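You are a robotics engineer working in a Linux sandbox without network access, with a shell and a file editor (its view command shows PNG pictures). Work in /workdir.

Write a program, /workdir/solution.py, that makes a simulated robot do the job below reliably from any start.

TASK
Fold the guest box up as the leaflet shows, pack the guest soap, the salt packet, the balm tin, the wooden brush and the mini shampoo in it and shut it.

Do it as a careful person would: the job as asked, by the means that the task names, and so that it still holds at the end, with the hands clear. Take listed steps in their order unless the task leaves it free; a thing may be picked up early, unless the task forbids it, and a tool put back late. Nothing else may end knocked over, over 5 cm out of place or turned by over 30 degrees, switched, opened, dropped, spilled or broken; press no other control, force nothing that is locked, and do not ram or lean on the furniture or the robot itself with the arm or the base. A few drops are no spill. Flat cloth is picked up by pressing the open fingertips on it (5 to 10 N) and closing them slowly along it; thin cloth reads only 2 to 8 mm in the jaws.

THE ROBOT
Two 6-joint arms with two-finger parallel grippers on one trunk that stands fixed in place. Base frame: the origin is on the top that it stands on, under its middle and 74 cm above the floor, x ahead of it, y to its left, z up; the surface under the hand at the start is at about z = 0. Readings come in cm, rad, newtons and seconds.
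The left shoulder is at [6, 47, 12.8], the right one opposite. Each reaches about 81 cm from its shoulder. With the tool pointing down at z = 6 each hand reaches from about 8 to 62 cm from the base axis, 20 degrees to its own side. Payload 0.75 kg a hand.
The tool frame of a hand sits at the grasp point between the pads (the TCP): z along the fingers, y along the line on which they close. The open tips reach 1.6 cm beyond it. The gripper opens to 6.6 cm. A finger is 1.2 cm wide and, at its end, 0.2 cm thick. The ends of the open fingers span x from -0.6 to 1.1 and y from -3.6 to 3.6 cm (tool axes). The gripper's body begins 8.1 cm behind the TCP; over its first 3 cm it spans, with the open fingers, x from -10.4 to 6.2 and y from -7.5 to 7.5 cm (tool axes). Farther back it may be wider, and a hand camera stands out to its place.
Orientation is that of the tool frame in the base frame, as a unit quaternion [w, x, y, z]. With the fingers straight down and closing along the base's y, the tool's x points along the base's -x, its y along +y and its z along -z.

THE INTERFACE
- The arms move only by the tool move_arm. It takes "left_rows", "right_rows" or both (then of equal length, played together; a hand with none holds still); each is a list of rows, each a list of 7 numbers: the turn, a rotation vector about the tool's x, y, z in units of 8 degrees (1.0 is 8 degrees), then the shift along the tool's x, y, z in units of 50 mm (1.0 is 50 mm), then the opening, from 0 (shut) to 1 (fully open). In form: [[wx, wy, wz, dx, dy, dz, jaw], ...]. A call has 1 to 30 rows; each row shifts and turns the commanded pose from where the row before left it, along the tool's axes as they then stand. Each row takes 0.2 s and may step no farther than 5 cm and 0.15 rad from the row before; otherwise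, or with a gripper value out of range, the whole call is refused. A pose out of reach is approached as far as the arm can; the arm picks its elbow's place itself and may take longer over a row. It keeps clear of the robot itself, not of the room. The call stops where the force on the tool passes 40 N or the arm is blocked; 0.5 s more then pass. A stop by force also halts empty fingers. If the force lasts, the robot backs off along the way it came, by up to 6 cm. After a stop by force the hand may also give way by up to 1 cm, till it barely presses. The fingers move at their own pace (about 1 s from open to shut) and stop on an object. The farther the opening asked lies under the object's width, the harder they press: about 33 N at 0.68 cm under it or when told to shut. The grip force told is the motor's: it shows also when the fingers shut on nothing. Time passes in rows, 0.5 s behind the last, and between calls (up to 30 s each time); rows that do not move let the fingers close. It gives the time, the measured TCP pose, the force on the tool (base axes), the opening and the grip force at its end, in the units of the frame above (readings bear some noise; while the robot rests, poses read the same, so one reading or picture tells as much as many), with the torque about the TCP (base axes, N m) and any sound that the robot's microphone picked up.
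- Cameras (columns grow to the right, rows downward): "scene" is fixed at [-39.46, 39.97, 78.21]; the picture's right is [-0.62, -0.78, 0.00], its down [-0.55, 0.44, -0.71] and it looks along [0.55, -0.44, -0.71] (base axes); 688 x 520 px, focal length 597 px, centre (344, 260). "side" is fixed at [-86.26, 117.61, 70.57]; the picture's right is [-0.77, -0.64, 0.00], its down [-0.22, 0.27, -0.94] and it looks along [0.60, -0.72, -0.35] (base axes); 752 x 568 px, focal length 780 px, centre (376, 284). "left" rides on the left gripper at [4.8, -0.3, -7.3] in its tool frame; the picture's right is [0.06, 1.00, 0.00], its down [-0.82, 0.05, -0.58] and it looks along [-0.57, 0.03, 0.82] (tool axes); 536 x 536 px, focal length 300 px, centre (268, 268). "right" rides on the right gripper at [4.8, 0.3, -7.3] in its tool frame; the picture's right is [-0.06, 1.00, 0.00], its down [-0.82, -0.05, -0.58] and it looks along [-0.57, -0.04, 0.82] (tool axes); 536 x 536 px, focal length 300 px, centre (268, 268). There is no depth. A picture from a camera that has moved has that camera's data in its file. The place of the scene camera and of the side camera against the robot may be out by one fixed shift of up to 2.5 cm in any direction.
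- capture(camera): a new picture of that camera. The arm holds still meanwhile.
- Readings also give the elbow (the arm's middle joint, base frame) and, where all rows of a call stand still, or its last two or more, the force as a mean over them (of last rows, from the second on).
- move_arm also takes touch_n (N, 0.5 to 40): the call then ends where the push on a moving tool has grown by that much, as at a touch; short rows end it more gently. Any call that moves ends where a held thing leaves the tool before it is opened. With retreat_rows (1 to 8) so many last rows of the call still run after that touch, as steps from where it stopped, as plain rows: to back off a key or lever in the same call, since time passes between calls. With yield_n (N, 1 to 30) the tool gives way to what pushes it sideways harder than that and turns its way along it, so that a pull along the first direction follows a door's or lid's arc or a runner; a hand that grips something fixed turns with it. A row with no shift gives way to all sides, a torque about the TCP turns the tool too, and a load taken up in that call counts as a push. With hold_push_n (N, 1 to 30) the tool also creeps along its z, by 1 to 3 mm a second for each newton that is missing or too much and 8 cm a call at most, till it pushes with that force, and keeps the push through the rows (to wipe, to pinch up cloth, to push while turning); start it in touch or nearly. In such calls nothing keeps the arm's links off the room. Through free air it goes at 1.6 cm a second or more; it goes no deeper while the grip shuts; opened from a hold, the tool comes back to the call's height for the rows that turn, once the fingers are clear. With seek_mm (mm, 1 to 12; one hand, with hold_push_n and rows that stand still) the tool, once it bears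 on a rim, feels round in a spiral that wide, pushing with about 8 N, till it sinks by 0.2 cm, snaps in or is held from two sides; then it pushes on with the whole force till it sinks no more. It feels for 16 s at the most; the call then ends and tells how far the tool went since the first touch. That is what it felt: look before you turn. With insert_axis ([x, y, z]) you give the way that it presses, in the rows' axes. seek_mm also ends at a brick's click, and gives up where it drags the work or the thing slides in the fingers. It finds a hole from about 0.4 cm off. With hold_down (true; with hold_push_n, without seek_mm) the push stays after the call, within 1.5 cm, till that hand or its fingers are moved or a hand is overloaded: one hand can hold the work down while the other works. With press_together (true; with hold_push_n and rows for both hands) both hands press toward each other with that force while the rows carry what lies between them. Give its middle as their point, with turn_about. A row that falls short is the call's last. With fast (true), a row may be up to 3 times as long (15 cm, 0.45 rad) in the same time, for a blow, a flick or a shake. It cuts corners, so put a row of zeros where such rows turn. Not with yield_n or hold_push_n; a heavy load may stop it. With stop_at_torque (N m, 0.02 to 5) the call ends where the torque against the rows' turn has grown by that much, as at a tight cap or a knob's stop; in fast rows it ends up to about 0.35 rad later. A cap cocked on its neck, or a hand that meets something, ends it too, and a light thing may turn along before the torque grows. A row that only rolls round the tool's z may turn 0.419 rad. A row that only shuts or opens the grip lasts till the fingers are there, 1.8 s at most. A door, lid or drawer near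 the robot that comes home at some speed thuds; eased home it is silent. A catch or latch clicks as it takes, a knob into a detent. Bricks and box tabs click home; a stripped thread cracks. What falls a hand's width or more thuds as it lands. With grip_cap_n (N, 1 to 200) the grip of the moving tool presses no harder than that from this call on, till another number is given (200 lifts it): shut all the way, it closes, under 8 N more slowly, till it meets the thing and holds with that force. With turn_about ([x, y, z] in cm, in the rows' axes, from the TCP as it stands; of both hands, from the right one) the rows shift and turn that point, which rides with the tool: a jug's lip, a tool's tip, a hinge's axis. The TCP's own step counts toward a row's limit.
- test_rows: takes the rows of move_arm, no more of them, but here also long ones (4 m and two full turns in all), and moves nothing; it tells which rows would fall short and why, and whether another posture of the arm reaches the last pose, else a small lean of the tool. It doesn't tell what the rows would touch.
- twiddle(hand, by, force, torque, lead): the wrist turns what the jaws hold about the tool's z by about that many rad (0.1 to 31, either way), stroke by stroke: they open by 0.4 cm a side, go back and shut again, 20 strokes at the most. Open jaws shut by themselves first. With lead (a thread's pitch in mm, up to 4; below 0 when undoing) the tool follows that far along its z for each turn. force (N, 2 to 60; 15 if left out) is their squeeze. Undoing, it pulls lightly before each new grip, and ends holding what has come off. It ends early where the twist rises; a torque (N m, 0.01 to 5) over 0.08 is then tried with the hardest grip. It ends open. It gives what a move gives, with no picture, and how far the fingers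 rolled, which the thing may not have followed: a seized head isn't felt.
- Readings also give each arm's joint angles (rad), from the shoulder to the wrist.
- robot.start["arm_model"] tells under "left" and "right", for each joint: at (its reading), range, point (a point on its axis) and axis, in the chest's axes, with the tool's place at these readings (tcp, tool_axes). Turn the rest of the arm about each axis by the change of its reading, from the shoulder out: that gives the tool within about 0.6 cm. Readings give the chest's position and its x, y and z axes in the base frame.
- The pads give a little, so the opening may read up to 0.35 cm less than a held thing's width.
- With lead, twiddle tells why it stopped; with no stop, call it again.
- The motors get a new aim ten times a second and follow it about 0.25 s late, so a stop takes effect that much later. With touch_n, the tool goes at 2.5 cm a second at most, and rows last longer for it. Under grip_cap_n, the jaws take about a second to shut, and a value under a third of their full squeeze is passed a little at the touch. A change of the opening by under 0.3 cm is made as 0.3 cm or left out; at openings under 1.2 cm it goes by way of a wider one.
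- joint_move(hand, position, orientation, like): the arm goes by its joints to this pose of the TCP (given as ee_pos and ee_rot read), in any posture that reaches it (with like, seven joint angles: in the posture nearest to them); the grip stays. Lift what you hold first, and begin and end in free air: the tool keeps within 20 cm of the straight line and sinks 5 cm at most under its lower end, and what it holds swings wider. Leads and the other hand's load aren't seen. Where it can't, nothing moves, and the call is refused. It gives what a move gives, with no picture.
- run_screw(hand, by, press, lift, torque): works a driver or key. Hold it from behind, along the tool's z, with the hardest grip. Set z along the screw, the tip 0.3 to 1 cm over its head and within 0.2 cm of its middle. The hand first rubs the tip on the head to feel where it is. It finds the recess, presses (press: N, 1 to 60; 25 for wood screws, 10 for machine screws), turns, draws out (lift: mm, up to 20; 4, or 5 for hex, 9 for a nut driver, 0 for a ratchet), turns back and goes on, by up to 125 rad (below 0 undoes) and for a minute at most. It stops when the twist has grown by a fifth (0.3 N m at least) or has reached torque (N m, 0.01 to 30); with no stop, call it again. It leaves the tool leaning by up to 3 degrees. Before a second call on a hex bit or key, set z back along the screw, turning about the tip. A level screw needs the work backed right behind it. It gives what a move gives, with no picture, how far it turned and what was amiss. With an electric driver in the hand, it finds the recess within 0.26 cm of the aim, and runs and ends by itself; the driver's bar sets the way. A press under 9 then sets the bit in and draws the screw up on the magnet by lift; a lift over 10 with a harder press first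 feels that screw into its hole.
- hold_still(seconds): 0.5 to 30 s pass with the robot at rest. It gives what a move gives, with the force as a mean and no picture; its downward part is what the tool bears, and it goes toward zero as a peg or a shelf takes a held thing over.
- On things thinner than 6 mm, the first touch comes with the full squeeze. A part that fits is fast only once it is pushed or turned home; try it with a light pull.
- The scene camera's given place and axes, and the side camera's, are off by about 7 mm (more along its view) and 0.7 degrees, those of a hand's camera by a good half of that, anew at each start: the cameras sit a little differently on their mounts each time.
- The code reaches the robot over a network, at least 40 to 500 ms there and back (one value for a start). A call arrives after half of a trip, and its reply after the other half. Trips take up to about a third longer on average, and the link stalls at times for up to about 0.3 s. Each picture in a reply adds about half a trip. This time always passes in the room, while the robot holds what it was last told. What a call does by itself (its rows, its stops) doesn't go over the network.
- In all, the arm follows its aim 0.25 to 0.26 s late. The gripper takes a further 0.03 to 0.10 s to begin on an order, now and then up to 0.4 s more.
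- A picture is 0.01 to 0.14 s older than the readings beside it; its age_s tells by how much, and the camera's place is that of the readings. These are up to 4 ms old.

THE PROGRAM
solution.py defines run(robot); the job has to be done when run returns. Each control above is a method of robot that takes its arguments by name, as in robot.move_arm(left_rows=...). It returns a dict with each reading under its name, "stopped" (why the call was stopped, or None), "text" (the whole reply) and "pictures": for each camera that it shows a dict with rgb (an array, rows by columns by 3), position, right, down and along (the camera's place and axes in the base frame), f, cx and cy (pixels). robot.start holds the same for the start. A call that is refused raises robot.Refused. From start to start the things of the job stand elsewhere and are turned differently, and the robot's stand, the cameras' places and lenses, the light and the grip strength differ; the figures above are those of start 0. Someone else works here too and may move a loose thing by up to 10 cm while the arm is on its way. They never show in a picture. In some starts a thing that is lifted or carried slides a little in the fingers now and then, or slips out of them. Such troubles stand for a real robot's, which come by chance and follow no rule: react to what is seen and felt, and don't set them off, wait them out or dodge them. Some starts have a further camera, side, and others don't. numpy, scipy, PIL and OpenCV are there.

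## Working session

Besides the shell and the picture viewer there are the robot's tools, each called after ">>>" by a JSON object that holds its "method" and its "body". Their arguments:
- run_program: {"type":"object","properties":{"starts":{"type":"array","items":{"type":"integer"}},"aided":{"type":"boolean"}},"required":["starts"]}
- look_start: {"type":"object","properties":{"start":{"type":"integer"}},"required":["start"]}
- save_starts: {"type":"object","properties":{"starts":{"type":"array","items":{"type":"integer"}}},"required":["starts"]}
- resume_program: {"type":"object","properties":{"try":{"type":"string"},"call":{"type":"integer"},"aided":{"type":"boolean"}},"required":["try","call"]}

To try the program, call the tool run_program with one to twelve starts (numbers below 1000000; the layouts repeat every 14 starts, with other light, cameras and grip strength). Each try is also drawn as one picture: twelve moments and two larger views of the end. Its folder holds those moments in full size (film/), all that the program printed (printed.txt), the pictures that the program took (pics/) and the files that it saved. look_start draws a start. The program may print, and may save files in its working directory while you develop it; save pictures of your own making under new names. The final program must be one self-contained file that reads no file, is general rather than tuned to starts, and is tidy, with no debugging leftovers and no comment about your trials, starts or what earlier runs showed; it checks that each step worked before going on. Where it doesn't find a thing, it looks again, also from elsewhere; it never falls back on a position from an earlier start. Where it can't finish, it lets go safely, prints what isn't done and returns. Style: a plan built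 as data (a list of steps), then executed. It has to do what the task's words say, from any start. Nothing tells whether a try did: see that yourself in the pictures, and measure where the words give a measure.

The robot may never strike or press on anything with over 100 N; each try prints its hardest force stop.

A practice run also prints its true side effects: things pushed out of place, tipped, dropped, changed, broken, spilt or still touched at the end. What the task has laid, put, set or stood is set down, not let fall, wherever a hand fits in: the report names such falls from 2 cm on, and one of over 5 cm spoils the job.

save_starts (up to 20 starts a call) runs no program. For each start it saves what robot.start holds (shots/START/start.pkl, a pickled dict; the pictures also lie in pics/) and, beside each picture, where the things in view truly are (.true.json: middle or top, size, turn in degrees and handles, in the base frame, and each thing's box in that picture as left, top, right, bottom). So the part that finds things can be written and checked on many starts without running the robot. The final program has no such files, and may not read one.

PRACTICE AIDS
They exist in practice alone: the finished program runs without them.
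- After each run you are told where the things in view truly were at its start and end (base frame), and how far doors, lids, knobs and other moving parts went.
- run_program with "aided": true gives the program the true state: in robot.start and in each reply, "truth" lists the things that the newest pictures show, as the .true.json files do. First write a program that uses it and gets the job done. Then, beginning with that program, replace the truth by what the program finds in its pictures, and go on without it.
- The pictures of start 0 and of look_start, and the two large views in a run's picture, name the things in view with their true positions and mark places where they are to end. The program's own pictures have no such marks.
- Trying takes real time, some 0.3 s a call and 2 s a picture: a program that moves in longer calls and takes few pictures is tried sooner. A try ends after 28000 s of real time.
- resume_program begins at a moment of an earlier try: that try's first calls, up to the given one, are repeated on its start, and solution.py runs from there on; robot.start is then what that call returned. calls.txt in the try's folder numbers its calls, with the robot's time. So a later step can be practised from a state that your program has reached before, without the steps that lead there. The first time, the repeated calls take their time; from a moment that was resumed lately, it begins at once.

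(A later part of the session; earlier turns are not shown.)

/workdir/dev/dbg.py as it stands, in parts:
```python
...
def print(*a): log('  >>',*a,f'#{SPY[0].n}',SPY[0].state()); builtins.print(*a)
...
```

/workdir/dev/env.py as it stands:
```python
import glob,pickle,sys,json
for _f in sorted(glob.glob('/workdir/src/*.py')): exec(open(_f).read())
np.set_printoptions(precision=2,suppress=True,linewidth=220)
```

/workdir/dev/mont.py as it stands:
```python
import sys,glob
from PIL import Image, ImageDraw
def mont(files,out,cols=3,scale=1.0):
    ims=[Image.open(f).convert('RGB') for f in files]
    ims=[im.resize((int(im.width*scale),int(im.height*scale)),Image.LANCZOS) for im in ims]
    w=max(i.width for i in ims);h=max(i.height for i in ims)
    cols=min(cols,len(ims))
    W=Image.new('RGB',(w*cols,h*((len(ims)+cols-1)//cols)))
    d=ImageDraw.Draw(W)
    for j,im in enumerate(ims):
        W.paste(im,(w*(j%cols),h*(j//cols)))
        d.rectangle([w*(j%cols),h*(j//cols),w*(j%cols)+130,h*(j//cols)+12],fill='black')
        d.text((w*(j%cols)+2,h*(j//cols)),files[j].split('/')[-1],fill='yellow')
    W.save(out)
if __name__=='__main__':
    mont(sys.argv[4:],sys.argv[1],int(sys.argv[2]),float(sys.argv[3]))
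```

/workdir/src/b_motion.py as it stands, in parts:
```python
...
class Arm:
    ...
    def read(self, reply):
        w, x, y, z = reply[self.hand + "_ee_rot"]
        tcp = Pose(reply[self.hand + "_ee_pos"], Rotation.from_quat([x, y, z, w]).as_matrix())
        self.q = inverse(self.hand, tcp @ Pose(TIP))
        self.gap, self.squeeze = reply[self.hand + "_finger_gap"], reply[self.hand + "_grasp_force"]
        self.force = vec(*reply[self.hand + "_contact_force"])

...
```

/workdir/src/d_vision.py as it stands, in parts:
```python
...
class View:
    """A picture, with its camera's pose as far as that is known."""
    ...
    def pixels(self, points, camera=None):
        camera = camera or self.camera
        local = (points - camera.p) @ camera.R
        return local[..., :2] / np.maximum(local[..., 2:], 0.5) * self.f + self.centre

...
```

View /workdir/tmp/m.png

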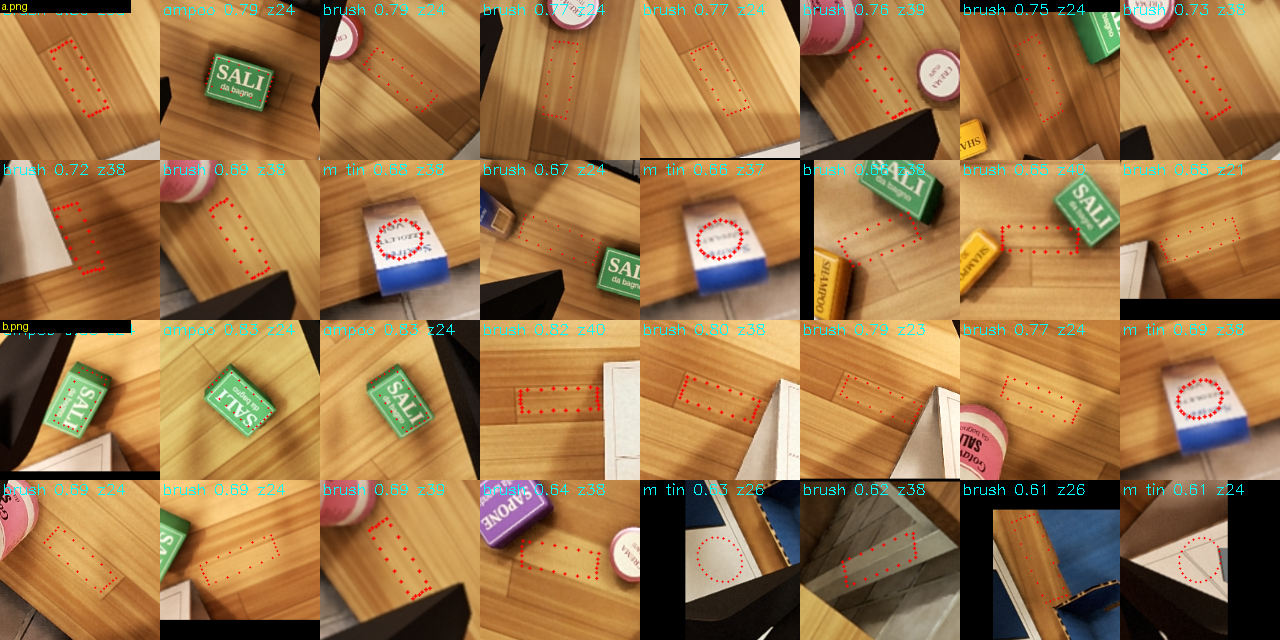

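```bash
cd /workdir && r=runs/099_start2 && python3 dev/mont.py tmp/m.png 3 0.65 $r/c359_left.png $r/c384_right.png $r/c417_scene.png
```

```text
(no output)
```

View /workdir/tmp/m.png

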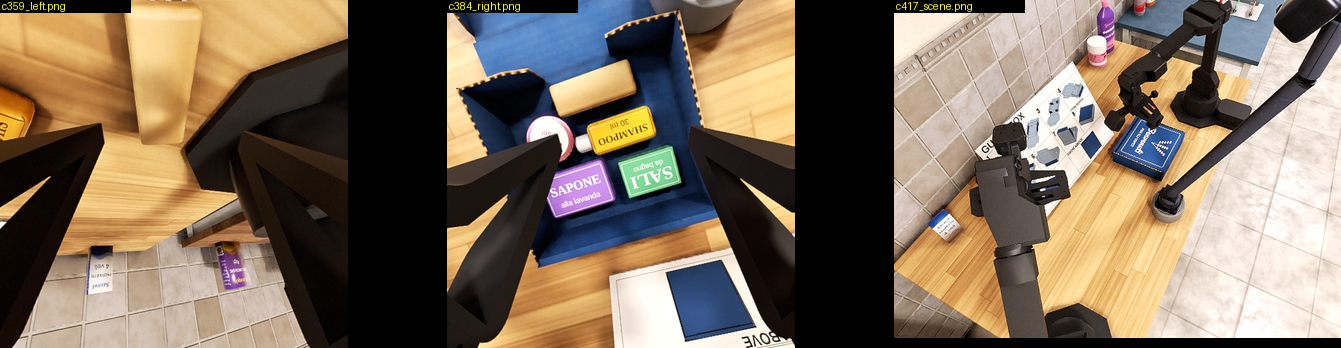

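>>> {"method": "run_program", "body": {"starts": [1,3,5,7,9,12], "aided": true}}

```text
start 1: the program ran to its end; ended at 639 s after 227 calls; force stops 1, the hardest at 43 N; side effects: guest box is still touched; guest box left back ear is still touched; picture: runs/100_start1/film.png
truly, at the start (base frame, cm): guest box middle [18.8, -30.7, 0.2], turned 170.0 degrees; guest soap middle [33.1, -52.6, 1.1], turned 125.0 degrees; guest box inside top [18.8, -30.9, 0.3], turned 170.0 degrees; salt packet middle [14.8, 25.1, 1.1], turned 39.0 degrees; balm tin middle [47.2, -42.8, 1.0], turned 15.0 degrees; wooden brush middle [24.3, 2.1, 1.1], turned -104.0 degrees; mini shampoo middle [20.7, 12.3, 1.1], turned -44.0 degrees; pocket tissue pack middle [54.0, 37.0, 5.3], turned -98.0 degrees; guest box left back ear middle [28.9, -44.4, 0.2], turned to 0.0 degrees (shut 90.0, open 0.0); guest box left side middle [30.9, -32.8, 0.2], turned to 0.0 degrees (shut 90.0, open 0.0); guest box back wall middle [16.8, -42.3, 0.2], turned to -0.0 degrees (shut 90.0, open 0.0); guest box left lid wing middle [25.9, -55.8, 0.2], turned to 0.0 degrees (shut 90.0, open 0.0); guest box left front ear middle [32.9, -21.2, 0.2], turned to -0.0 degrees (shut 90.0, open 0.0); bath salts jar middle [55.0, -54.0, 5.5], turned -90.0 degrees; guest box lid middle [14.8, -53.5, 0.2], turned to 0.0 degrees (shut 90.0, open 0.0); guest box front wall middle [20.8, -19.0, 0.2], turned to -0.0 degrees (shut 90.0, open 0.0)
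truly, at the end (base frame, cm): guest box middle [9.4, -9.3, 0.2], turned 22.0 degrees; guest soap middle [33.1, -52.6, 1.1], turned 125.0 degrees; guest box inside top [9.3, -9.1, 0.3], turned 22.0 degrees; salt packet middle [14.8, 25.6, 1.1], turned 31.0 degrees; balm tin middle [47.2, -42.8, 1.0], turned 15.0 degrees; wooden brush middle [24.3, 2.1, 1.1], turned -104.0 degrees; mini shampoo middle [23.1, 13.3, 1.1], turned -77.0 degrees; guest box inner wall middle [16.0, -25.7, 0.2], turned to 1.8 degrees (shut 90.0, open 0.0); guest box right front ear middle [19.0, -15.0, 2.9], turned to 87.8 degrees (shut 90.0, open 0.0); guest box right side middle [18.4, -5.6, 2.8], turned to 87.7 degrees (shut 90.0, open 0.0); guest box wall top middle [14.9, -23.0, 0.2], turned to 0.2 degrees (shut 90.0, open 0.0); guest box front wall middle [13.8, -20.2, 0.2], turned to -0.2 degrees (shut 90.0, open 0.0); guest box left front ear middle [6.2, -20.2, 3.1], turned to 87.6 degrees (shut 90.0, open 0.0); guest box left side middle [0.1, -13.0, 2.8], turned to 83.7 degrees (shut 90.0, open 0.0); guest box right back ear middle [12.3, 1.5, 2.9], turned to 88.8 degrees (shut 90.0, open 0.0); guest box left back ear middle [-0.3, -5.1, 3.1], turned to 118.0 degrees (shut 90.0, open 0.0)
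truly, parts that move: guest box left back ear turns from 90 (shut) to 0 (open) degrees: 0 at the start, -30.9 to 154.2 on the way, 118 at the end; guest box left side turns from 90 (shut) to 0 (open) degrees: 0 at the start, 0 to 149.1 on the way, 83.7 at the end; guest box back wall turns from 90 (shut) to 0 (open) degrees: -0 at the start, -1.3 to 0.3 on the way, 0 at the end; guest box left lid wing turns from 90 (shut) to 0 (open) degrees: 0 at the start, 0 to 0.5 on the way, 0.4 at the end; guest box left front ear turns from 90 (shut) to 0 (open) degrees: -0 at the start, -30.5 to 150.5 on the way, 87.6 at the end; guest box lid turns from 90 (shut) to 0 (open) degrees: 0 at the start, -0.1 to 0.1 on the way, -0 at the end; guest box front wall turns from 90 (shut) to 0 (open) degrees: -0 at the start, -0.4 to 9.7 on the way, -0.2 at the end; guest box right side turns from 90 (shut) to 0 (open) degrees: 0 at the start, 0 to 148.6 on the way, 87.7 at the end
raise the front wall: the right arm was stopped
raise the front wall: the right hand missed the card
raise the front wall: the right hand missed the card
raise the front wall: the right hand missed the card

start 3: the program ran to its end; ended at 621 s after 232 calls; force stops 1, the hardest at 45 N; side effects: guest box is still touched; guest box left back ear is still touched; picture: runs/100_start3/film.png
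truly, at the start (base frame, cm): guest box middle [13.0, -17.2, 0.2], turned 10.0 degrees; guest soap middle [29.5, -39.2, 1.1], turned -18.0 degrees; guest box inside top [13.0, -17.0, 0.3], turned 10.0 degrees; salt packet middle [21.0, 25.8, 1.1], turned -44.0 degrees; balm tin middle [28.0, -47.7, 1.0], turned -97.0 degrees; wooden brush middle [9.6, 29.0, 1.1], turned -165.0 degrees; mini shampoo middle [20.7, 35.8, 1.1], turned -94.0 degrees; guest box leaflet middle [42.9, -9.6, 13.3], turned -96.0 degrees; guest box right back ear middle [23.1, -3.4, 0.2], turned to 0.0 degrees (shut 90.0, open 0.0); guest box right lid wing middle [20.0, 7.9, 0.2], turned to 0.0 degrees (shut 90.0, open 0.0); guest box right side middle [25.1, -15.0, 0.2], turned to 0.0 degrees (shut 90.0, open 0.0); guest box back wall middle [10.9, -5.5, 0.2], turned to -0.0 degrees (shut 90.0, open 0.0); guest box lid middle [8.9, 5.6, 0.2], turned to 0.0 degrees (shut 90.0, open 0.0); guest box right front ear middle [27.2, -26.6, 0.2], turned to -0.0 degrees (shut 90.0, open 0.0); bath salts jar middle [55.0, -54.0, 5.5], turned -90.0 degrees; guest box lid flap middle [7.0, 16.3, 0.2], turned to 0.0 degrees (shut 90.0, open 0.0)
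truly, at the end (base frame, cm): guest box middle [13.7, -10.3, 0.2], turned 17.0 degrees; guest soap middle [29.5, -39.2, 1.1], turned -18.0 degrees; guest box inside top [13.6, -10.2, 0.3], turned 17.0 degrees; salt packet middle [21.0, 25.8, 1.1], turned -44.0 degrees; balm tin middle [28.0, -47.7, 1.0], turned -97.0 degrees; wooden brush middle [9.6, 29.0, 1.1], turned -165.0 degrees; mini shampoo middle [20.7, 35.8, 1.1], turned -94.0 degrees; guest box inner wall middle [19.0, -27.3, 0.3], turned to 4.3 degrees (shut 90.0, open 0.0); guest box wall top middle [18.1, -24.5, 0.2], turned to 0.1 degrees (shut 90.0, open 0.0); guest box right side middle [23.0, -7.4, 2.8], turned to 86.6 degrees (shut 90.0, open 0.0); guest box left side middle [4.4, -13.2, 2.8], turned to 89.6 degrees (shut 90.0, open 0.0); guest box front wall middle [17.2, -21.6, 0.2], turned to -0.3 degrees (shut 90.0, open 0.0); guest box right front ear middle [22.9, -16.8, 3.0], turned to 87.6 degrees (shut 90.0, open 0.0); guest box left front ear middle [9.9, -20.9, 2.8], turned to 87.6 degrees (shut 90.0, open 0.0); guest box left back ear middle [4.6, -4.0, 2.8], turned to 92.5 degrees (shut 90.0, open 0.0); guest box right back ear middle [17.6, 0.2, 3.0], turned to 89.7 degrees (shut 90.0, open 0.0)
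truly, parts that move: guest box right back ear turns from 90 (shut) to 0 (open) degrees: 0 at the start, -27.9 to 153.5 on the way, 89.7 at the end; guest box right lid wing turns from 90 (shut) to 0 (open) degrees: 0 at the start, 0 to 1.1 on the way, 0.9 at the end; guest box right side turns from 90 (shut) to 0 (open) degrees: 0 at the start, 0 to 148.3 on the way, 86.6 at the end; guest box back wall turns from 90 (shut) to 0 (open) degrees: -0 at the start, -1.5 to 0.5 on the way, 0 at the end; guest box lid turns from 90 (shut) to 0 (open) degrees: 0 at the start, -0.5 to 0 on the way, -0.1 at the end; guest box right front ear turns from 90 (shut) to 0 (open) degrees: -0 at the start, -27.8 to 150.3 on the way, 87.6 at the end; guest box lid flap turns from 90 (shut) to 0 (open) degrees: 0 at the start, 0 to 1.9 on the way, 0 at the end; guest box inner wall turns from 90 (shut) to 0 (open) degrees: -0 at the start, -0 to 17 on the way, 4.3 at the end
raise the front wall: the right hand missed the card
raise the front wall: the right arm was stopped
raise the front wall: the right hand missed the card
raise the front wall: the right hand missed the card

start 5: the program ran to its end; ended at 653 s after 255 calls; force stops 1, the hardest at 40 N; side effects: none; picture: runs/100_start5/film.png
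truly, at the start (base frame, cm): guest box middle [6.8, -19.9, 0.2], turned 14.0 degrees; guest soap middle [27.7, -54.9, 1.1], turned 61.0 degrees; guest box inside top [6.8, -19.7, 0.3], turned 14.0 degrees; salt packet middle [14.6, 19.5, 1.1], turned -40.0 degrees; balm tin middle [19.9, -44.6, 1.0], turned 18.0 degrees; wooden brush middle [37.0, 6.3, 1.1], turned 43.0 degrees; mini shampoo middle [31.2, 27.0, 1.1], turned -160.0 degrees; pocket tissue pack middle [54.0, 37.0, 5.3], turned -98.0 degrees; guest box right front ear middle [21.6, -28.3, 0.2], turned to -0.0 degrees (shut 90.0, open 0.0); bath salts jar middle [55.0, -54.0, 5.5], turned -90.0 degrees; guest box leaflet middle [48.5, -20.8, 13.3], turned -88.0 degrees; guest box inner wall middle [11.1, -37.1, 0.2], turned to -0.0 degrees (shut 90.0, open 0.0); guest box wall top middle [10.4, -34.3, 0.2], turned to -0.0 degrees (shut 90.0, open 0.0); bubble bath bottle middle [56.0, -64.0, 11.5], turned -104.0 degrees; guest box front wall middle [9.7, -31.4, 0.2], turned to -0.0 degrees (shut 90.0, open 0.0); guest box right side middle [18.7, -16.9, 0.2], turned to 0.0 degrees (shut 90.0, open 0.0)
truly, at the end (base frame, cm): guest box middle [14.7, -17.7, 0.2], turned 16.0 degrees; guest soap middle [27.7, -54.9, 1.1], turned 61.0 degrees; guest box inside top [14.7, -17.6, 0.3], turned 16.0 degrees; salt packet middle [15.5, 20.0, 1.1], turned -48.0 degrees; balm tin middle [19.9, -44.6, 1.0], turned 18.0 degrees; wooden brush middle [37.0, 6.3, 1.1], turned 43.0 degrees; mini shampoo middle [31.2, 27.0, 1.1], turned -160.0 degrees; guest box inner wall middle [17.8, -28.8, 5.9], turned to 61.9 degrees (shut 90.0, open 0.0); guest box wall top middle [18.3, -30.6, 3.9], turned to 36.5 degrees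 (shut 90.0, open 0.0); guest box front wall middle [17.7, -28.5, 1.9], turned to 39.6 degrees (shut 90.0, open 0.0); guest box left front ear middle [10.5, -28.2, 3.0], turned to 88.3 degrees (shut 90.0, open 0.0); guest box right front ear middle [23.8, -24.4, 3.0], turned to 88.4 degrees (shut 90.0, open 0.0); guest box left side middle [5.3, -20.4, 2.8], turned to 86.4 degrees (shut 90.0, open 0.0); guest box right side middle [24.2, -15.1, 2.8], turned to 85.6 degrees (shut 90.0, open 0.0); guest box left back ear middle [5.7, -11.1, 3.0], turned to 90.2 degrees (shut 90.0, open 0.0); guest box right back ear middle [19.0, -7.3, 3.0], turned to 89.2 degrees (shut 90.0, open 0.0)
truly, parts that move: guest box right front ear turns from 90 (shut) to 0 (open) degrees: -0 at the start, -26.7 to 150.4 on the way, 88.4 at the end; guest box inner wall turns from 90 (shut) to 0 (open) degrees: -0 at the start, -0 to 113.6 on the way, 61.9 at the end; guest box wall top turns from 90 (shut) to 0 (open) degrees: -0 at the start, -0 to 67.5 on the way, 36.5 at the end; guest box front wall turns from 90 (shut) to 0 (open) degrees: -0 at the start, -0.1 to 90.5 on the way, 39.6 at the end; guest box right side turns from 90 (shut) to 0 (open) degrees: 0 at the start, 0 to 147.6 on the way, 85.6 at the end; guest box left front ear turns from 90 (shut) to 0 (open) degrees: -0 at the start, -25.8 to 150.3 on the way, 88.3 at the end; guest box left side turns from 90 (shut) to 0 (open) degrees: 0 at the start, 0 to 147.2 on the way, 86.4 at the end; guest box back wall turns from 90 (shut) to 0 (open) degrees: -0 at the start, -2.1 to 0.7 on the way, 0.1 at the end
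prise up the right wall: the right arm was stopped
lock the front wall: the front wall does not stay up
lock the front wall: the front wall does not stay up
lock the front wall: the front wall does not stay up
lock the front wall: the front wall does not stay up

start 7: the program ran to its end; ended at 740 s after 263 calls; force stops 0; side effects: none; picture: runs/100_start7/film.png
truly, at the start (base frame, cm): guest box middle [7.2, -19.6, 0.2], turned 5.0 degrees; guest soap middle [43.3, -38.6, 1.1], turned 79.0 degrees; guest box inside top [7.2, -19.4, 0.3], turned 5.0 degrees; salt packet middle [24.2, 30.7, 1.1], turned 14.0 degrees; balm tin middle [28.7, -36.0, 1.0], turned 167.0 degrees; wooden brush middle [1.7, 25.2, 1.1], turned -95.0 degrees; mini shampoo middle [15.8, 29.6, 1.1], turned 83.0 degrees; guest box leaflet middle [46.2, -1.3, 13.3], turned -82.0 degrees; guest box right back ear middle [18.4, -6.8, 0.2], turned to 0.0 degrees (shut 90.0, open 0.0); guest box right lid wing middle [16.3, 4.8, 0.2], turned to 0.0 degrees (shut 90.0, open 0.0); guest box right side middle [19.5, -18.5, 0.2], turned to 0.0 degrees (shut 90.0, open 0.0); bath salts jar middle [55.0, -54.0, 5.5], turned -90.0 degrees; guest box lid middle [5.1, 3.4, 0.2], turned to 0.0 degrees (shut 90.0, open 0.0); guest box back wall middle [6.1, -7.8, 0.2], turned to -0.0 degrees (shut 90.0, open 0.0); guest box right front ear middle [20.5, -30.2, 0.2], turned to -0.0 degrees (shut 90.0, open 0.0); guest box lid flap middle [4.1, 14.2, 0.2], turned to 0.0 degrees (shut 90.0, open 0.0)
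truly, at the end (base frame, cm): guest box middle [15.3, -16.3, 0.2], turned 13.0 degrees; guest soap middle [43.3, -38.6, 1.1], turned 79.0 degrees; guest box inside top [15.3, -16.1, 0.3], turned 13.0 degrees; salt packet middle [24.2, 30.7, 1.1], turned 14.0 degrees; balm tin middle [30.4, -36.3, 1.0], turned 153.0 degrees; wooden brush middle [1.7, 25.2, 1.1], turned -95.0 degrees; mini shampoo middle [15.8, 29.6, 1.1], turned 83.0 degrees; guest box inner wall middle [17.8, -27.2, 6.0], turned to 63.7 degrees (shut 90.0, open 0.0); guest box wall top middle [18.2, -29.2, 4.0], turned to 36.3 degrees (shut 90.0, open 0.0); guest box front wall middle [17.8, -27.2, 1.9], turned to 42.0 degrees (shut 90.0, open 0.0); guest box left front ear middle [10.7, -26.5, 2.9], turned to 87.2 degrees (shut 90.0, open 0.0); guest box right front ear middle [23.9, -23.6, 2.8], turned to 87.2 degrees (shut 90.0, open 0.0); guest box left side middle [5.9, -18.5, 2.8], turned to 89.1 degrees (shut 90.0, open 0.0); guest box right side middle [24.8, -14.2, 2.8], turned to 89.8 degrees (shut 90.0, open 0.0); guest box left back ear middle [6.8, -9.2, 2.9], turned to 90.5 degrees (shut 90.0, open 0.0); guest box right back ear middle [19.9, -6.2, 2.8], turned to 89.0 degrees (shut 90.0, open 0.0)
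truly, parts that move: guest box right back ear turns from 90 (shut) to 0 (open) degrees: 0 at the start, -38 to 153.9 on the way, 89 at the end; guest box right lid wing turns from 90 (shut) to 0 (open) degrees: 0 at the start, 0 to 0.7 on the way, 0.6 at the end; guest box right side turns from 90 (shut) to 0 (open) degrees: 0 at the start, 0 to 150.9 on the way, 89.8 at the end; guest box lid turns from 90 (shut) to 0 (open) degrees: 0 at the start, -0.2 to 0.1 on the way, -0.1 at the end; guest box back wall turns from 90 (shut) to 0 (open) degrees: -0 at the start, -1.7 to 1.5 on the way, -0 at the end; guest box right front ear turns from 90 (shut) to 0 (open) degrees: -0 at the start, -37.6 to 150.8 on the way, 87.2 at the end; guest box lid flap turns from 90 (shut) to 0 (open) degrees: 0 at the start, -0.1 to 0.8 on the way, 0 at the end; guest box inner wall turns from 90 (shut) to 0 (open) degrees: -0 at the start, -0 to 114.4 on the way, 63.7 at the end
lock the front wall: the front wall does not stay up
lock the front wall: the front wall does not stay up
lock the front wall: the front wall does not stay up
lock the front wall: the front wall does not stay up

start 9: the program ran to its end; ended at 687 s after 267 calls; force stops 2, the hardest at 44 N; side effects: guest box is still touched; picture: runs/100_start9/film.png
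truly, at the start (base frame, cm): guest box middle [8.6, -19.5, 0.2], turned 7.0 degrees; guest soap middle [45.6, -41.9, 1.1], turned 110.0 degrees; guest box inside top [8.5, -19.3, 0.3], turned 7.0 degrees; salt packet middle [35.2, 16.9, 1.1], turned -168.0 degrees; balm tin middle [28.5, -47.0, 1.0], turned 154.0 degrees; wooden brush middle [3.5, 31.1, 1.1], turned 7.0 degrees; mini shampoo middle [25.4, 15.0, 1.1], turned 78.0 degrees; pocket tissue pack middle [54.0, 37.0, 5.3], turned -98.0 degrees; bath salts jar middle [55.0, -54.0, 5.5], turned -90.0 degrees; bubble bath bottle middle [56.0, -64.0, 11.5], turned -104.0 degrees; guest box right front ear middle [22.2, -29.7, 0.2], turned to -0.0 degrees (shut 90.0, open 0.0); guest box inner wall middle [10.7, -37.1, 0.2], turned to -0.0 degrees (shut 90.0, open 0.0); guest box wall top middle [10.3, -34.2, 0.2], turned to -0.0 degrees (shut 90.0, open 0.0); guest box front wall middle [10.0, -31.2, 0.2], turned to -0.0 degrees (shut 90.0, open 0.0); guest box leaflet middle [43.6, -11.8, 13.3], turned -84.0 degrees; guest box right side middle [20.8, -18.0, 0.2], turned to 0.0 degrees (shut 90.0, open 0.0)
truly, at the end (base frame, cm): guest box middle [13.2, -12.0, 0.2], turned 13.0 degrees; guest soap middle [45.6, -41.9, 1.1], turned 110.0 degrees; guest box inside top [13.1, -11.9, 0.3], turned 13.0 degrees; salt packet middle [35.2, 16.9, 1.1], turned -168.0 degrees; balm tin middle [28.5, -47.0, 1.0], turned 154.0 degrees; wooden brush middle [3.5, 31.1, 1.1], turned 7.0 degrees; mini shampoo middle [25.4, 15.0, 1.1], turned 78.0 degrees; guest box inner wall middle [17.2, -29.3, 0.3], turned to 2.7 degrees (shut 90.0, open 0.0); guest box wall top middle [16.5, -26.5, 0.2], turned to -0.0 degrees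 (shut 90.0, open 0.0); guest box front wall middle [15.8, -23.6, 0.2], turned to 0.4 degrees (shut 90.0, open 0.0); guest box right side middle [22.7, -9.8, 2.8], turned to 86.9 degrees (shut 90.0, open 0.0); guest box left side middle [3.6, -14.3, 2.8], turned to 86.6 degrees (shut 90.0, open 0.0); guest box right back ear middle [17.8, -1.9, 3.0], turned to 90.1 degrees (shut 90.0, open 0.0); guest box right front ear middle [21.9, -19.2, 3.0], turned to 87.9 degrees (shut 90.0, open 0.0); guest box left back ear middle [4.4, -5.0, 3.0], turned to 89.3 degrees (shut 90.0, open 0.0); guest box back wall middle [10.5, -0.5, 0.2], turned to -0.0 degrees (shut 90.0, open 0.0)
truly, parts that move: guest box right front ear turns from 90 (shut) to 0 (open) degrees: -0 at the start, -27.8 to 150.7 on the way, 87.9 at the end; guest box inner wall turns from 90 (shut) to 0 (open) degrees: -0 at the start, -0 to 13.6 on the way, 2.7 at the end; guest box wall top turns from 90 (shut) to 0 (open) degrees: -0 at the start, -0 to 12.4 on the way, -0 at the end; guest box front wall turns from 90 (shut) to 0 (open) degrees: -0 at the start, -0.6 to 10.3 on the way, 0.4 at the end; guest box right side turns from 90 (shut) to 0 (open) degrees: 0 at the start, 0 to 148.3 on the way, 86.9 at the end; guest box lid flap turns from 90 (shut) to 0 (open) degrees: 0 at the start, 0 to 0.7 on the way, -0 at the end; guest box left front ear turns from 90 (shut) to 0 (open) degrees: -0 at the start, -24.8 to 150.6 on the way, 87.8 at the end; guest box left side turns from 90 (shut) to 0 (open) degrees: 0 at the start, 0 to 147 on the way, 86.6 at the end
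prise up the right wall: the right arm was stopped
raise the front wall: the right arm was stopped
raise the front wall: the right hand missed the card
raise the front wall: the right hand missed the card
raise the front wall: the right hand missed the card

start 12: the program ran to its end; ended at 264 s after 104 calls; force stops 3, the hardest at 47 N; side effects: guest box left side is still touched; picture: runs/100_start12/film.png
truly, at the start (base frame, cm): guest box middle [4.4, -18.3, 0.2], turned 7.0 degrees; guest soap middle [16.9, -59.0, 1.1], turned 53.0 degrees; guest box inside top [4.3, -18.1, 0.3], turned 7.0 degrees; salt packet middle [52.0, 22.9, 1.1], turned -16.0 degrees; balm tin middle [31.6, -42.5, 1.0], turned -71.0 degrees; wooden brush middle [8.0, 21.6, 1.1], turned -8.0 degrees; mini shampoo middle [20.2, 26.7, 1.1], turned -1.0 degrees; pocket tissue pack middle [49.0, 37.0, 5.3], turned -98.0 degrees; guest box right front ear middle [18.0, -28.5, 0.2], turned to -0.0 degrees (shut 90.0, open 0.0); guest box leaflet middle [43.2, -8.6, 13.3], turned -90.0 degrees; guest box right side middle [16.6, -16.8, 0.2], turned to 0.0 degrees (shut 90.0, open 0.0); bath salts jar middle [50.0, -54.0, 5.5], turned -90.0 degrees; guest box inner wall middle [6.5, -35.9, 0.2], turned to -0.0 degrees (shut 90.0, open 0.0); guest box wall top middle [6.2, -33.0, 0.2], turned to -0.0 degrees (shut 90.0, open 0.0); guest box front wall middle [5.8, -30.0, 0.2], turned to -0.0 degrees (shut 90.0, open 0.0); colour catcher box middle [51.0, 83.0, 7.5], turned -100.0 degrees
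truly, at the end (base frame, cm): guest box middle [0.1, -20.3, 0.2], turned 6.0 degrees; guest soap middle [16.9, -59.0, 1.1], turned 53.0 degrees; guest box inside top [0.1, -20.1, 0.3], turned 6.0 degrees; salt packet middle [52.0, 22.9, 1.1], turned -16.0 degrees; balm tin middle [31.6, -42.5, 1.0], turned -71.0 degrees; wooden brush middle [8.0, 21.6, 1.1], turned -8.0 degrees; mini shampoo middle [20.2, 26.7, 1.1], turned -1.0 degrees; guest box left side middle [-12.1, -21.7, 0.3], turned to 2.3 degrees (shut 90.0, open 0.0); guest box left back ear middle [-13.4, -10.0, 0.3], turned to 0.2 degrees (shut 90.0, open 0.0); guest box left front ear middle [-10.8, -33.4, 0.3], turned to 0.2 degrees (shut 90.0, open 0.0); guest box back wall middle [-1.2, -8.6, 0.2], turned to -0.0 degrees (shut 90.0, open 0.0); guest box front wall middle [1.4, -32.1, 0.2], turned to 0.0 degrees (shut 90.0, open 0.0); guest box wall top middle [1.8, -35.0, 0.2], turned to -0.0 degrees (shut 90.0, open 0.0); guest box inner wall middle [2.1, -38.0, 0.2], turned to -0.0 degrees (shut 90.0, open 0.0); guest box left lid wing middle [-13.7, 1.8, 0.2], turned to 0.0 degrees (shut 90.0, open 0.0); guest box right side middle [12.4, -18.9, 0.2], turned to 0.2 degrees (shut 90.0, open 0.0)
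truly, parts that move: guest box right front ear turns from 90 (shut) to 0 (open) degrees: -0 at the start, -0 to -0 on the way, 0 at the end; guest box right side turns from 90 (shut) to 0 (open) degrees: 0 at the start, 0 to 0.2 on the way, 0.2 at the end; guest box inner wall turns from 90 (shut) to 0 (open) degrees: -0 at the start, -0 to -0 on the way, -0 at the end; guest box wall top turns from 90 (shut) to 0 (open) degrees: -0 at the start, -0 to -0 on the way, -0 at the end; guest box front wall turns from 90 (shut) to 0 (open) degrees: -0 at the start, -0 to 0.1 on the way, 0 at the end; guest box right back ear turns from 90 (shut) to 0 (open) degrees: 0 at the start, 0 to 0.1 on the way, 0.1 at the end; guest box back wall turns from 90 (shut) to 0 (open) degrees: -0 at the start, -0 to -0 on the way, -0 at the end; guest box left side turns from 90 (shut) to 0 (open) degrees: 0 at the start, -0.1 to 2.4 on the way, 2.3 at the end
fold up the left wall: the right hand missed the card
fold up the left wall: the right arm was stopped
fold up the left wall: the right arm was stopped
fold up the left wall: the right arm was stopped
```

```bash
cd /workdir && dev/lg 6 'FAIL|>>|!!|Error|prise #|hover|nudge|^34' | cut -c1-170
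```

```text
runs/100_start1/
   !! #174 ['stopped in row 3 (right hand): the force on the tool passed its limit at 43 N (the readings are from after the stop); the commanded pose is now the measured 
  >> raise the front wall: the right arm was stopped #174 | 13.8 -15.9 13.6 
  >> raise the front wall: the right hand missed the card #192 | 12.9 -13.0 13.2 
  >> raise the front wall: the right hand missed the card #209 | 12.1 -11.0 16.0 
  >> raise the front wall: the right hand missed the card #227 | 9.4 -9.3 22.1 
FAIL 17 raise the front wall #227 gave up | 9.4 -9.3 22.1 
runs/100_start3/
    prise #81 d -0.15 -0.08 0.38 LS+2 RS-3 | 3.0 -19.7 6.0 RS=12
    prise #94 d -0.17 -0.04 0.16 LS+2 RS-7 | 1.8 -19.8 5.3 RS=31
   !! #96 ['stopped in row 14 (right hand): the held thing left the tool; the commanded pose is now the measured one']
  >> raise the front wall: the right hand missed the card #176 | 15.3 -16.1 13.6 
   !! #194 ['stopped in row 1 (right hand): the force on the tool passed its limit at 45 N (the readings are from after the stop); the commanded pose is now the measured 
  >> raise the front wall: the right arm was stopped #194 | 15.1 -15.2 14.8 
  >> raise the front wall: the right hand missed the card #213 | 14.2 -12.7 14.6 
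  >> raise the front wall: the right hand missed the card #232 | 13.7 -10.3 17.4 
FAIL 17 raise the front wall #232 gave up | 13.7 -10.3 17.4 
runs/100_start5/
   !! #78 ['stopped in row 11 (right hand): the force on the tool passed its limit at 40 N (the readings are from after the stop); the commanded pose is now the measured 
  >> prise up the right wall: the right arm was stopped #78 | 2.9 -20.5 5.2 
    prise #103 d -0.05 -0.07 -0.04 RS-10 | 1.5 -20.6 3.8 LS=76 RS=31
   !! #105 ['stopped in row 13 (right hand): the held thing left the tool; the commanded pose is now the measured one']
  >> lock the front wall: the front wall does not stay up #201 | 14.9 -17.2 16.2 FW=45
  >> lock the front wall: the front wall does not stay up #219 | 14.8 -17.2 16.5 FW=43
  >> lock the front wall: the front wall does not stay up #237 | 14.8 -17.2 16.2 
  >> lock the front wall: the front wall does not stay up #255 | 14.7 -17.7 15.6 FW=40 LS=86
FAIL 20 lock the front wall #255 gave up | 14.7 -17.7 15.6 
runs/100_start7/
    prise #81 d -0.09 -0.11 -0.08 RS-5 | 4.2 -20.8 5.0 RS=12
    prise #93 d -0.11 -0.11 -0.03 RS-8 | 2.9 -20.7 4.7 RS=32
   !! #195 ['stopped in row 4 (right hand): the held thing left the tool; the commanded pose is now the measured one']
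  >> lock the front wall: the front wall does not stay up #208 | 15.4 -16.3 12.8 FW=46
  >> lock the front wall: the front wall does not stay up #227 | 15.4 -16.3 12.6 FW=41
  >> lock the front wall: the front wall does not stay up #245 | 15.3 -16.3 12.7 FW=42 RFE=87
  >> lock the front wall: the front wall does not stay up #263 | 15.3 -16.3 12.6 
FAIL 20 lock the front wall #263 gave up | 15.3 -16.3 12.6 
runs/100_start9/
   !! #90 ['stopped in row 8 (right hand): the force on the tool passed its limit at 40 N (the readings are from after the stop); the commanded pose is now the measured o
  >> prise up the right wall: the right arm was stopped #90 | 3.6 -20.5 5.3 
    prise #114 d -0.01 -0.15 0.16 RS-9 | 2.0 -20.6 3.8 RS=27
    prise #127 d -0.03 -0.22 0.19 RS-2 | 0.9 -20.6 3.3 RS=40
   !! #208 ['stopped in row 3 (right hand): the force on the tool passed its limit at 44 N (the readings are from after the stop); the commanded pose is now the measured 
  >> raise the front wall: the right arm was stopped #208 | 14.3 -15.8 13.4 
  >> raise the front wall: the right hand missed the card #226 | 14.2 -15.3 13.2 
  >> raise the front wall: the right hand missed the card #247 | 13.4 -12.6 13.2 
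  >> raise the front wall: the right hand missed the card #267 | 13.2 -12.0 13.0 
FAIL 17 raise the front wall #267 gave up | 13.2 -12.0 13.0 
runs/100_start12/
  >> fold up the left wall: the right hand missed the card #56 | 1.6 -19.9 6.9 
   !! #72 ['stopped in row 12 (right hand): the force on the tool passed its limit at 45 N (the readings are from after the stop); the commanded pose is now the measured 
  >> fold up the left wall: the right arm was stopped #72 | 1.4 -20.0 6.6 
   !! #88 ['stopped in row 13 (right hand): the force on the tool passed its limit at 47 N (the readings are from after the stop); the commanded pose is now the measured 
  >> fold up the left wall: the right arm was stopped #88 | 0.9 -20.1 6.6 
   !! #104 ['stopped in row 13 (right hand): the force on the tool passed its limit at 45 N (the readings are from after the stop); the commanded pose is now the measured
  >> fold up the left wall: the right arm was stopped #104 | 0.1 -20.3 6.4 
FAIL 4 fold up the left wall #104 gave up | 0.1 -20.3 6.4 
```

```bash
cd /workdir && cat > tmp/edge.py <<'E'
exec(open('/workdir/dev/env.py').read())
ims=[]
for k in range(14):
    st=pickle.load(open(f'shots/{k}/start.pkl','rb')); v=View('scene',st['pictures']['scene'])
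    T={t['name']:t for f in glob.glob(f'shots/{k}/pics/*.true.json') for t in (lambda j:j if isinstance(j,list) else j.get('things',j.get('truth')))(json.load(open(f)))}
    print(k,[(n[:6],T[n]['centre'][:2]) for n in ('bath salts jar','pocket tissue pack') if n in T])
    g=np.dstack(np.mgrid[70:-30:-0.5,90:-80:-0.85]); px=v.pixels(np.dstack([g,np.zeros(g.shape[:2])]))
    im=cv2.remap(v.rgb,px.astype(np.float32),None,cv2.INTER_LINEAR); im[159,::3]=(255,0,0); ims.append(im)
cv2.imwrite('tmp/m.png',np.vstack([np.hstack(ims[:7]),np.hstack(ims[7:])])[...,::-1])
E
python3 tmp/edge.py; for s in 1 3 5 7; do echo == $s; sed -n '/^16 /,/^18 \|>>/p' runs/100_start$s/log.txt | cut -c1-130; done
```

```text
0 [('pocket', [54.0, 37.0])]
1 [('bath s', [55.0, -54.0]), ('pocket', [54.0, 37.0])]
2 []
3 [('bath s', [55.0, -54.0])]
4 [('bath s', [55.0, -54.0]), ('pocket', [54.0, 37.0])]
5 [('bath s', [55.0, -54.0]), ('pocket', [54.0, 37.0])]
6 [('bath s', [55.0, -54.0])]
7 [('bath s', [55.0, -54.0])]
8 [('bath s', [55.0, -54.0]), ('pocket', [54.0, 37.0])]
9 [('bath s', [55.0, -54.0]), ('pocket', [54.0, 37.0])]
10 [('bath s', [55.0, -54.0]), ('pocket', [54.0, 37.0])]
11 []
12 [('bath s', [50.0, -54.0]), ('pocket', [49.0, 37.0])]
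13 []
== 1
16 #165 531s hold the base down: d -0.24 -0.10 -0.20 RFE+2 RS-4 | 13.9 -16.6 13.9 RS=92
  #166 r at 20.4 -34.8 9.5 err -0.1 0.1 0.0 F 2 2 -0 gap 3.97 0 | 13.9 -16.6 13.9 
  #167 r at 20.4 -34.9 1.4 err -0.1 0.1 0.2 F 1 -1 2 gap 3.97 0 | 13.9 -16.6 13.9 
  #168 r at 20.4 -34.9 1.0 err -0.1 0.1 0.2 F 1 -1 2 gap 3.97 0 | 13.9 -16.6 13.9 
  #169 r at 20.3 -34.9 0.8 err -0.1 0.1 0.2 F -0 1 1 gap 3.97 0 | 13.9 -16.6 13.9 RBE=90
  #170 r at 20.4 -34.9 0.6 err -0.1 0.1 0.2 F 0 -0 2 gap 3.97 0 | 13.9 -16.6 13.9 
  #171 r at 20.4 -34.9 0.4 err -0.1 0.1 0.2 F -1 -2 10 gap 3.97 0 | 13.9 -16.6 13.9 
  #172 r at 20.2 -33.9 0.5 err -0.1 0.2 0.2 F 2 -12 -0 gap 4.18 6 | 13.9 -16.6 13.8 
  #173 r at 19.9 -33.3 3.1 err -0.1 -0.5 -0.0 F 7 -20 7 gap 4.29 10 | 13.8 -16.4 13.6 IW=14 WT=12
   !! #174 ['stopped in row 3 (right hand): the force on the tool passed its limit at 43 N (the readings are from after the stop);
  #174 r at 19.8 -32.7 3.6 err 0.0 0.0 0.0 F 1 1 -0 gap 4.93 0 | 13.8 -15.9 13.6 IW=2 WT=0
  >> raise the front wall: the right arm was stopped #174 | 13.8 -15.9 13.6 
== 3
16 #166 514s hold the base down: d -0.38 -0.07 0.53 RS-6 | 15.3 -16.2 13.7 RS=92
  #167 r at 20.3 -35.1 9.5 err -0.1 -0.2 -0.0 F -0 0 1 gap 3.99 0 | 15.3 -16.2 13.7 
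  #168 r at 20.3 -35.2 1.1 err -0.1 -0.2 -0.1 F 1 0 3 gap 3.99 0 | 15.3 -16.2 13.7 
  #169 r at 20.4 -35.1 0.8 err -0.0 -0.2 -0.0 F 1 -0 2 gap 3.99 0 | 15.3 -16.2 13.7 
  #170 r at 20.4 -35.2 0.5 err 0.1 -0.2 -0.1 F 0 -1 2 gap 3.99 0 | 15.3 -16.2 13.6 
  #171 r at 20.5 -35.1 0.4 err 0.1 -0.2 -0.0 F -0 0 1 gap 3.99 0 | 15.3 -16.2 13.6 
  #172 r at 20.5 -35.1 0.3 err 0.1 -0.2 0.1 F -1 -1 11 gap 3.97 0 | 15.3 -16.2 13.6 
  #173 r at 20.2 -34.0 0.5 err 0.0 0.1 0.3 F -1 -3 -1 gap 4.03 1 | 15.3 -16.2 13.5 
  #174 r at 19.7 -32.5 3.2 err -0.2 0.3 0.2 F 3 1 -2 gap 3.99 0 | 15.3 -16.1 13.6 
  #175 r at 19.4 -31.3 4.0 err -0.0 -0.3 -0.1 F 1 2 0 gap 3.99 0 | 15.3 -16.1 13.6 
  #176 r at 19.8 -32.8 5.0 err 0.0 -0.3 -0.1 F 1 -1 -2 gap 0.0 26 | 15.3 -16.1 13.6 
  >> raise the front wall: the right hand missed the card #176 | 15.3 -16.1 13.6 
== 5
16 #173 490s hold the base down: d -0.37 0.16 -0.21 LFE+2 RS-5 | 14.3 -17.5 13.8 RS=92
  #174 r at 20.8 -35.0 9.6 err 0.1 0.2 0.1 F 2 1 1 gap 4.01 0 | 14.3 -17.5 13.8 
  #175 r at 20.8 -35.1 1.3 err 0.1 0.1 0.1 F 0 -0 1 gap 4.01 0 | 14.3 -17.5 13.8 
  #176 r at 20.8 -35.1 0.9 err 0.1 0.1 0.1 F 0 -1 2 gap 4.01 0 | 14.3 -17.5 13.8 
  #177 r at 20.8 -35.1 0.7 err 0.1 0.1 0.1 F -1 1 2 gap 4.01 0 | 14.3 -17.5 14.0 
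  #178 r at 20.8 -35.1 0.5 err 0.2 0.1 0.1 F -1 1 2 gap 4.01 0 | 14.3 -17.5 14.0 
  #179 r at 20.8 -35.1 0.3 err 0.2 0.1 0.1 F -0 -1 6 gap 4.01 0 | 14.3 -17.5 14.0 
  #180 r at 20.7 -34.2 0.3 err 0.2 0.1 0.1 F 1 -11 0 gap 4.24 5 | 14.3 -17.5 14.0 
  #181 r at 20.3 -33.2 3.1 err 0.2 -0.2 0.0 F 7 -11 3 gap 4.28 6 | 14.3 -17.4 13.7 IW=21 WT=16
  #182 r at 20.1 -32.7 3.6 err 0.5 -1.5 -0.4 F 12 -24 4 gap 4.6 13 | 14.3 -17.4 13.6 IW=27 WT=14
  #183 r at 19.8 -32.7 5.0 err -0.2 0.1 -0.1 F -1 4 -6 gap 0.32 22 | 14.7 -17.1 16.1 FW=20 IW=22 WT=12
  #184 r at 18.0 -25.8 9.3 err -0.2 -0.1 -0.0 F -3 -6 -3 gap 0.23 22 | 14.9 -17.1 16.5 tilt 1 FW=78 IW=16 WT=9
  #186 r at 19.5 -30.3 11.9 err 0.1 -0.0 -0.0 F 0 1 -2 gap 3.0 0 | 14.9 -17.1 16.7 FW=42 IW=10 WT=3
17 #186 515s raise the front wall: d -1.10 -0.06 -3.09 FW-42 IW-10 LFE+2 RS-5 WT-3 | 14.9 -17.1 16.7 
  #187 r at 19.6 -34.2 5.7 err 0.0 -0.1 0.1 F -0 0 1 gap 2.6 0 | 14.9 -17.1 16.7 
  #188 r at 17.7 -25.7 6.5 err 0.2 -0.1 0.1 F -2 -9 5 gap 2.51 0 | 14.9 -17.1 16.8 FW=90 IW=22 LFE=90 RFE=90 WT=19
  #189 r at 17.3 -24.2 1.2 err 0.1 0.3 0.2 F 1 0 5 gap 3.14 2 | 14.9 -17.0 16.8 IW=86 LS=88 WT=68
  #190 r at 17.3 -25.3 1.3 err -0.0 0.1 -0.1 F 2 9 -1 gap 0.86 22 | 14.9 -17.1 16.5 IW=114 WT=66
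  #191 r at 17.3 -25.3 1.3 err -0.0 0.1 0.3 F -5 -5 26 gap 0.86 22 | 14.9 -17.1 16.5 
  #192 r at 17.5 -25.4 9.0 err 0.1 0.0 -0.1 F -0 0 -2 gap 5.0 0 | 14.9 -17.1 16.6 FW=51 IW=62 LFE=88 WT=36
18 #192 528s roll the inner wall over: d -1.08 -0.07 -2.95 FW-51 IW-62 LFE+2 RS-5 WT-36 | 14.9 -17.1 16.6 
== 7
16 #179 564s hold the base down: d -0.21 -0.16 0.50 RBE-2 RS-2 | 15.3 -17.0 12.6 RS=92
  #180 r at 20.5 -35.2 9.4 err -0.0 -0.1 -0.0 F 0 -0 2 gap 3.98 0 | 15.3 -17.0 12.7 
  #181 r at 20.7 -35.2 1.1 err 0.2 -0.1 -0.1 F 0 -0 2 gap 3.98 0 | 15.3 -17.0 12.7 
  #182 r at 20.7 -35.1 0.7 err 0.2 -0.0 -0.1 F 1 1 2 gap 3.98 0 | 15.3 -17.0 12.7 
  #183 r at 20.7 -35.1 0.4 err 0.2 -0.0 -0.2 F 1 -0 2 gap 3.98 0 | 15.3 -17.0 12.7 
  #184 r at 20.7 -35.1 0.3 err 0.1 -0.0 -0.1 F 0 -2 13 gap 3.98 0 | 15.3 -17.0 12.7 
  #185 r at 20.4 -34.1 0.4 err 0.1 0.1 0.1 F -2 -10 6 gap 4.08 3 | 15.3 -17.0 12.7 
  #186 r at 20.1 -33.1 3.0 err 0.1 -0.2 -0.1 F 4 -8 2 gap 4.15 5 | 15.3 -16.9 12.6 IW=18 WT=17
  #187 r at 19.7 -31.4 3.9 err 0.1 -0.3 -0.2 F 2 -2 1 gap 4.03 1 | 15.3 -16.9 12.6 FW=15 IW=14 WT=14
  #188 r at 19.8 -32.4 5.0 err -0.2 0.2 -0.1 F -2 8 -6 gap 0.26 34 | 15.3 -16.9 12.7 tilt 1 BW=1 FW=18 IW=20 WT=16
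  #189 r at 18.3 -25.6 9.3 err 0.1 -0.0 -0.1 F -1 -4 -3 gap 0.19 33 | 15.3 -16.9 12.7 tilt 1 FW=78 IW=13 WT=11
  #191 r at 19.5 -30.2 11.9 err 0.2 0.0 -0.1 F 0 -0 -2 gap 2.99 0 | 15.4 -16.9 12.7 FW=43 IW=7 WT=5
17 #191 589s raise the front wall: d -0.29 -0.22 0.35 FW-43 IW-7 RS-2 WT-5 | 15.4 -16.9 12.7 
  #192 r at 19.7 -34.1 5.6 err 0.2 -0.1 -0.0 F 0 -0 1 gap 2.58 0 | 15.4 -16.9 12.8 
  #193 r at 17.7 -25.7 6.3 err 0.3 -0.2 -0.1 F 0 -12 4 gap 2.48 0 | 15.4 -16.9 12.8 FW=90 IW=16 LFE=90 RFE=90 WT=26
  #194 r at 17.3 -24.0 1.1 err 0.1 0.3 0.0 F 1 2 2 gap 3.3 1 | 15.4 -16.9 12.8 IW=85 WT=67
   !! #195 ['stopped in row 4 (right hand): the held thing left the tool; the commanded pose is now the measured one']
  #197 r at 17.3 -25.4 1.4 err -0.1 -0.1 -0.0 F 1 3 0 gap 0.87 14 | 15.3 -17.1 12.3 tilt 1 IW=114 RBE=87 WT=65
  #198 r at 17.3 -25.4 1.0 err -0.1 -0.1 0.1 F -1 -2 9 gap 0.85 14 | 15.3 -17.1 12.5 BW=0
  #199 r at 17.6 -25.3 9.0 err 0.2 -0.0 -0.2 F 0 1 -1 gap 5.03 0 | 15.4 -16.3 12.7 FW=52 IW=64 RBE=89 RFE=89 RS=89 WT=36
18 #199 606s roll the inner wall over: d -0.47 -0.84 0.35 FW-52 IW-64 WT-36 | 15.4 -16.3 12.7 
```

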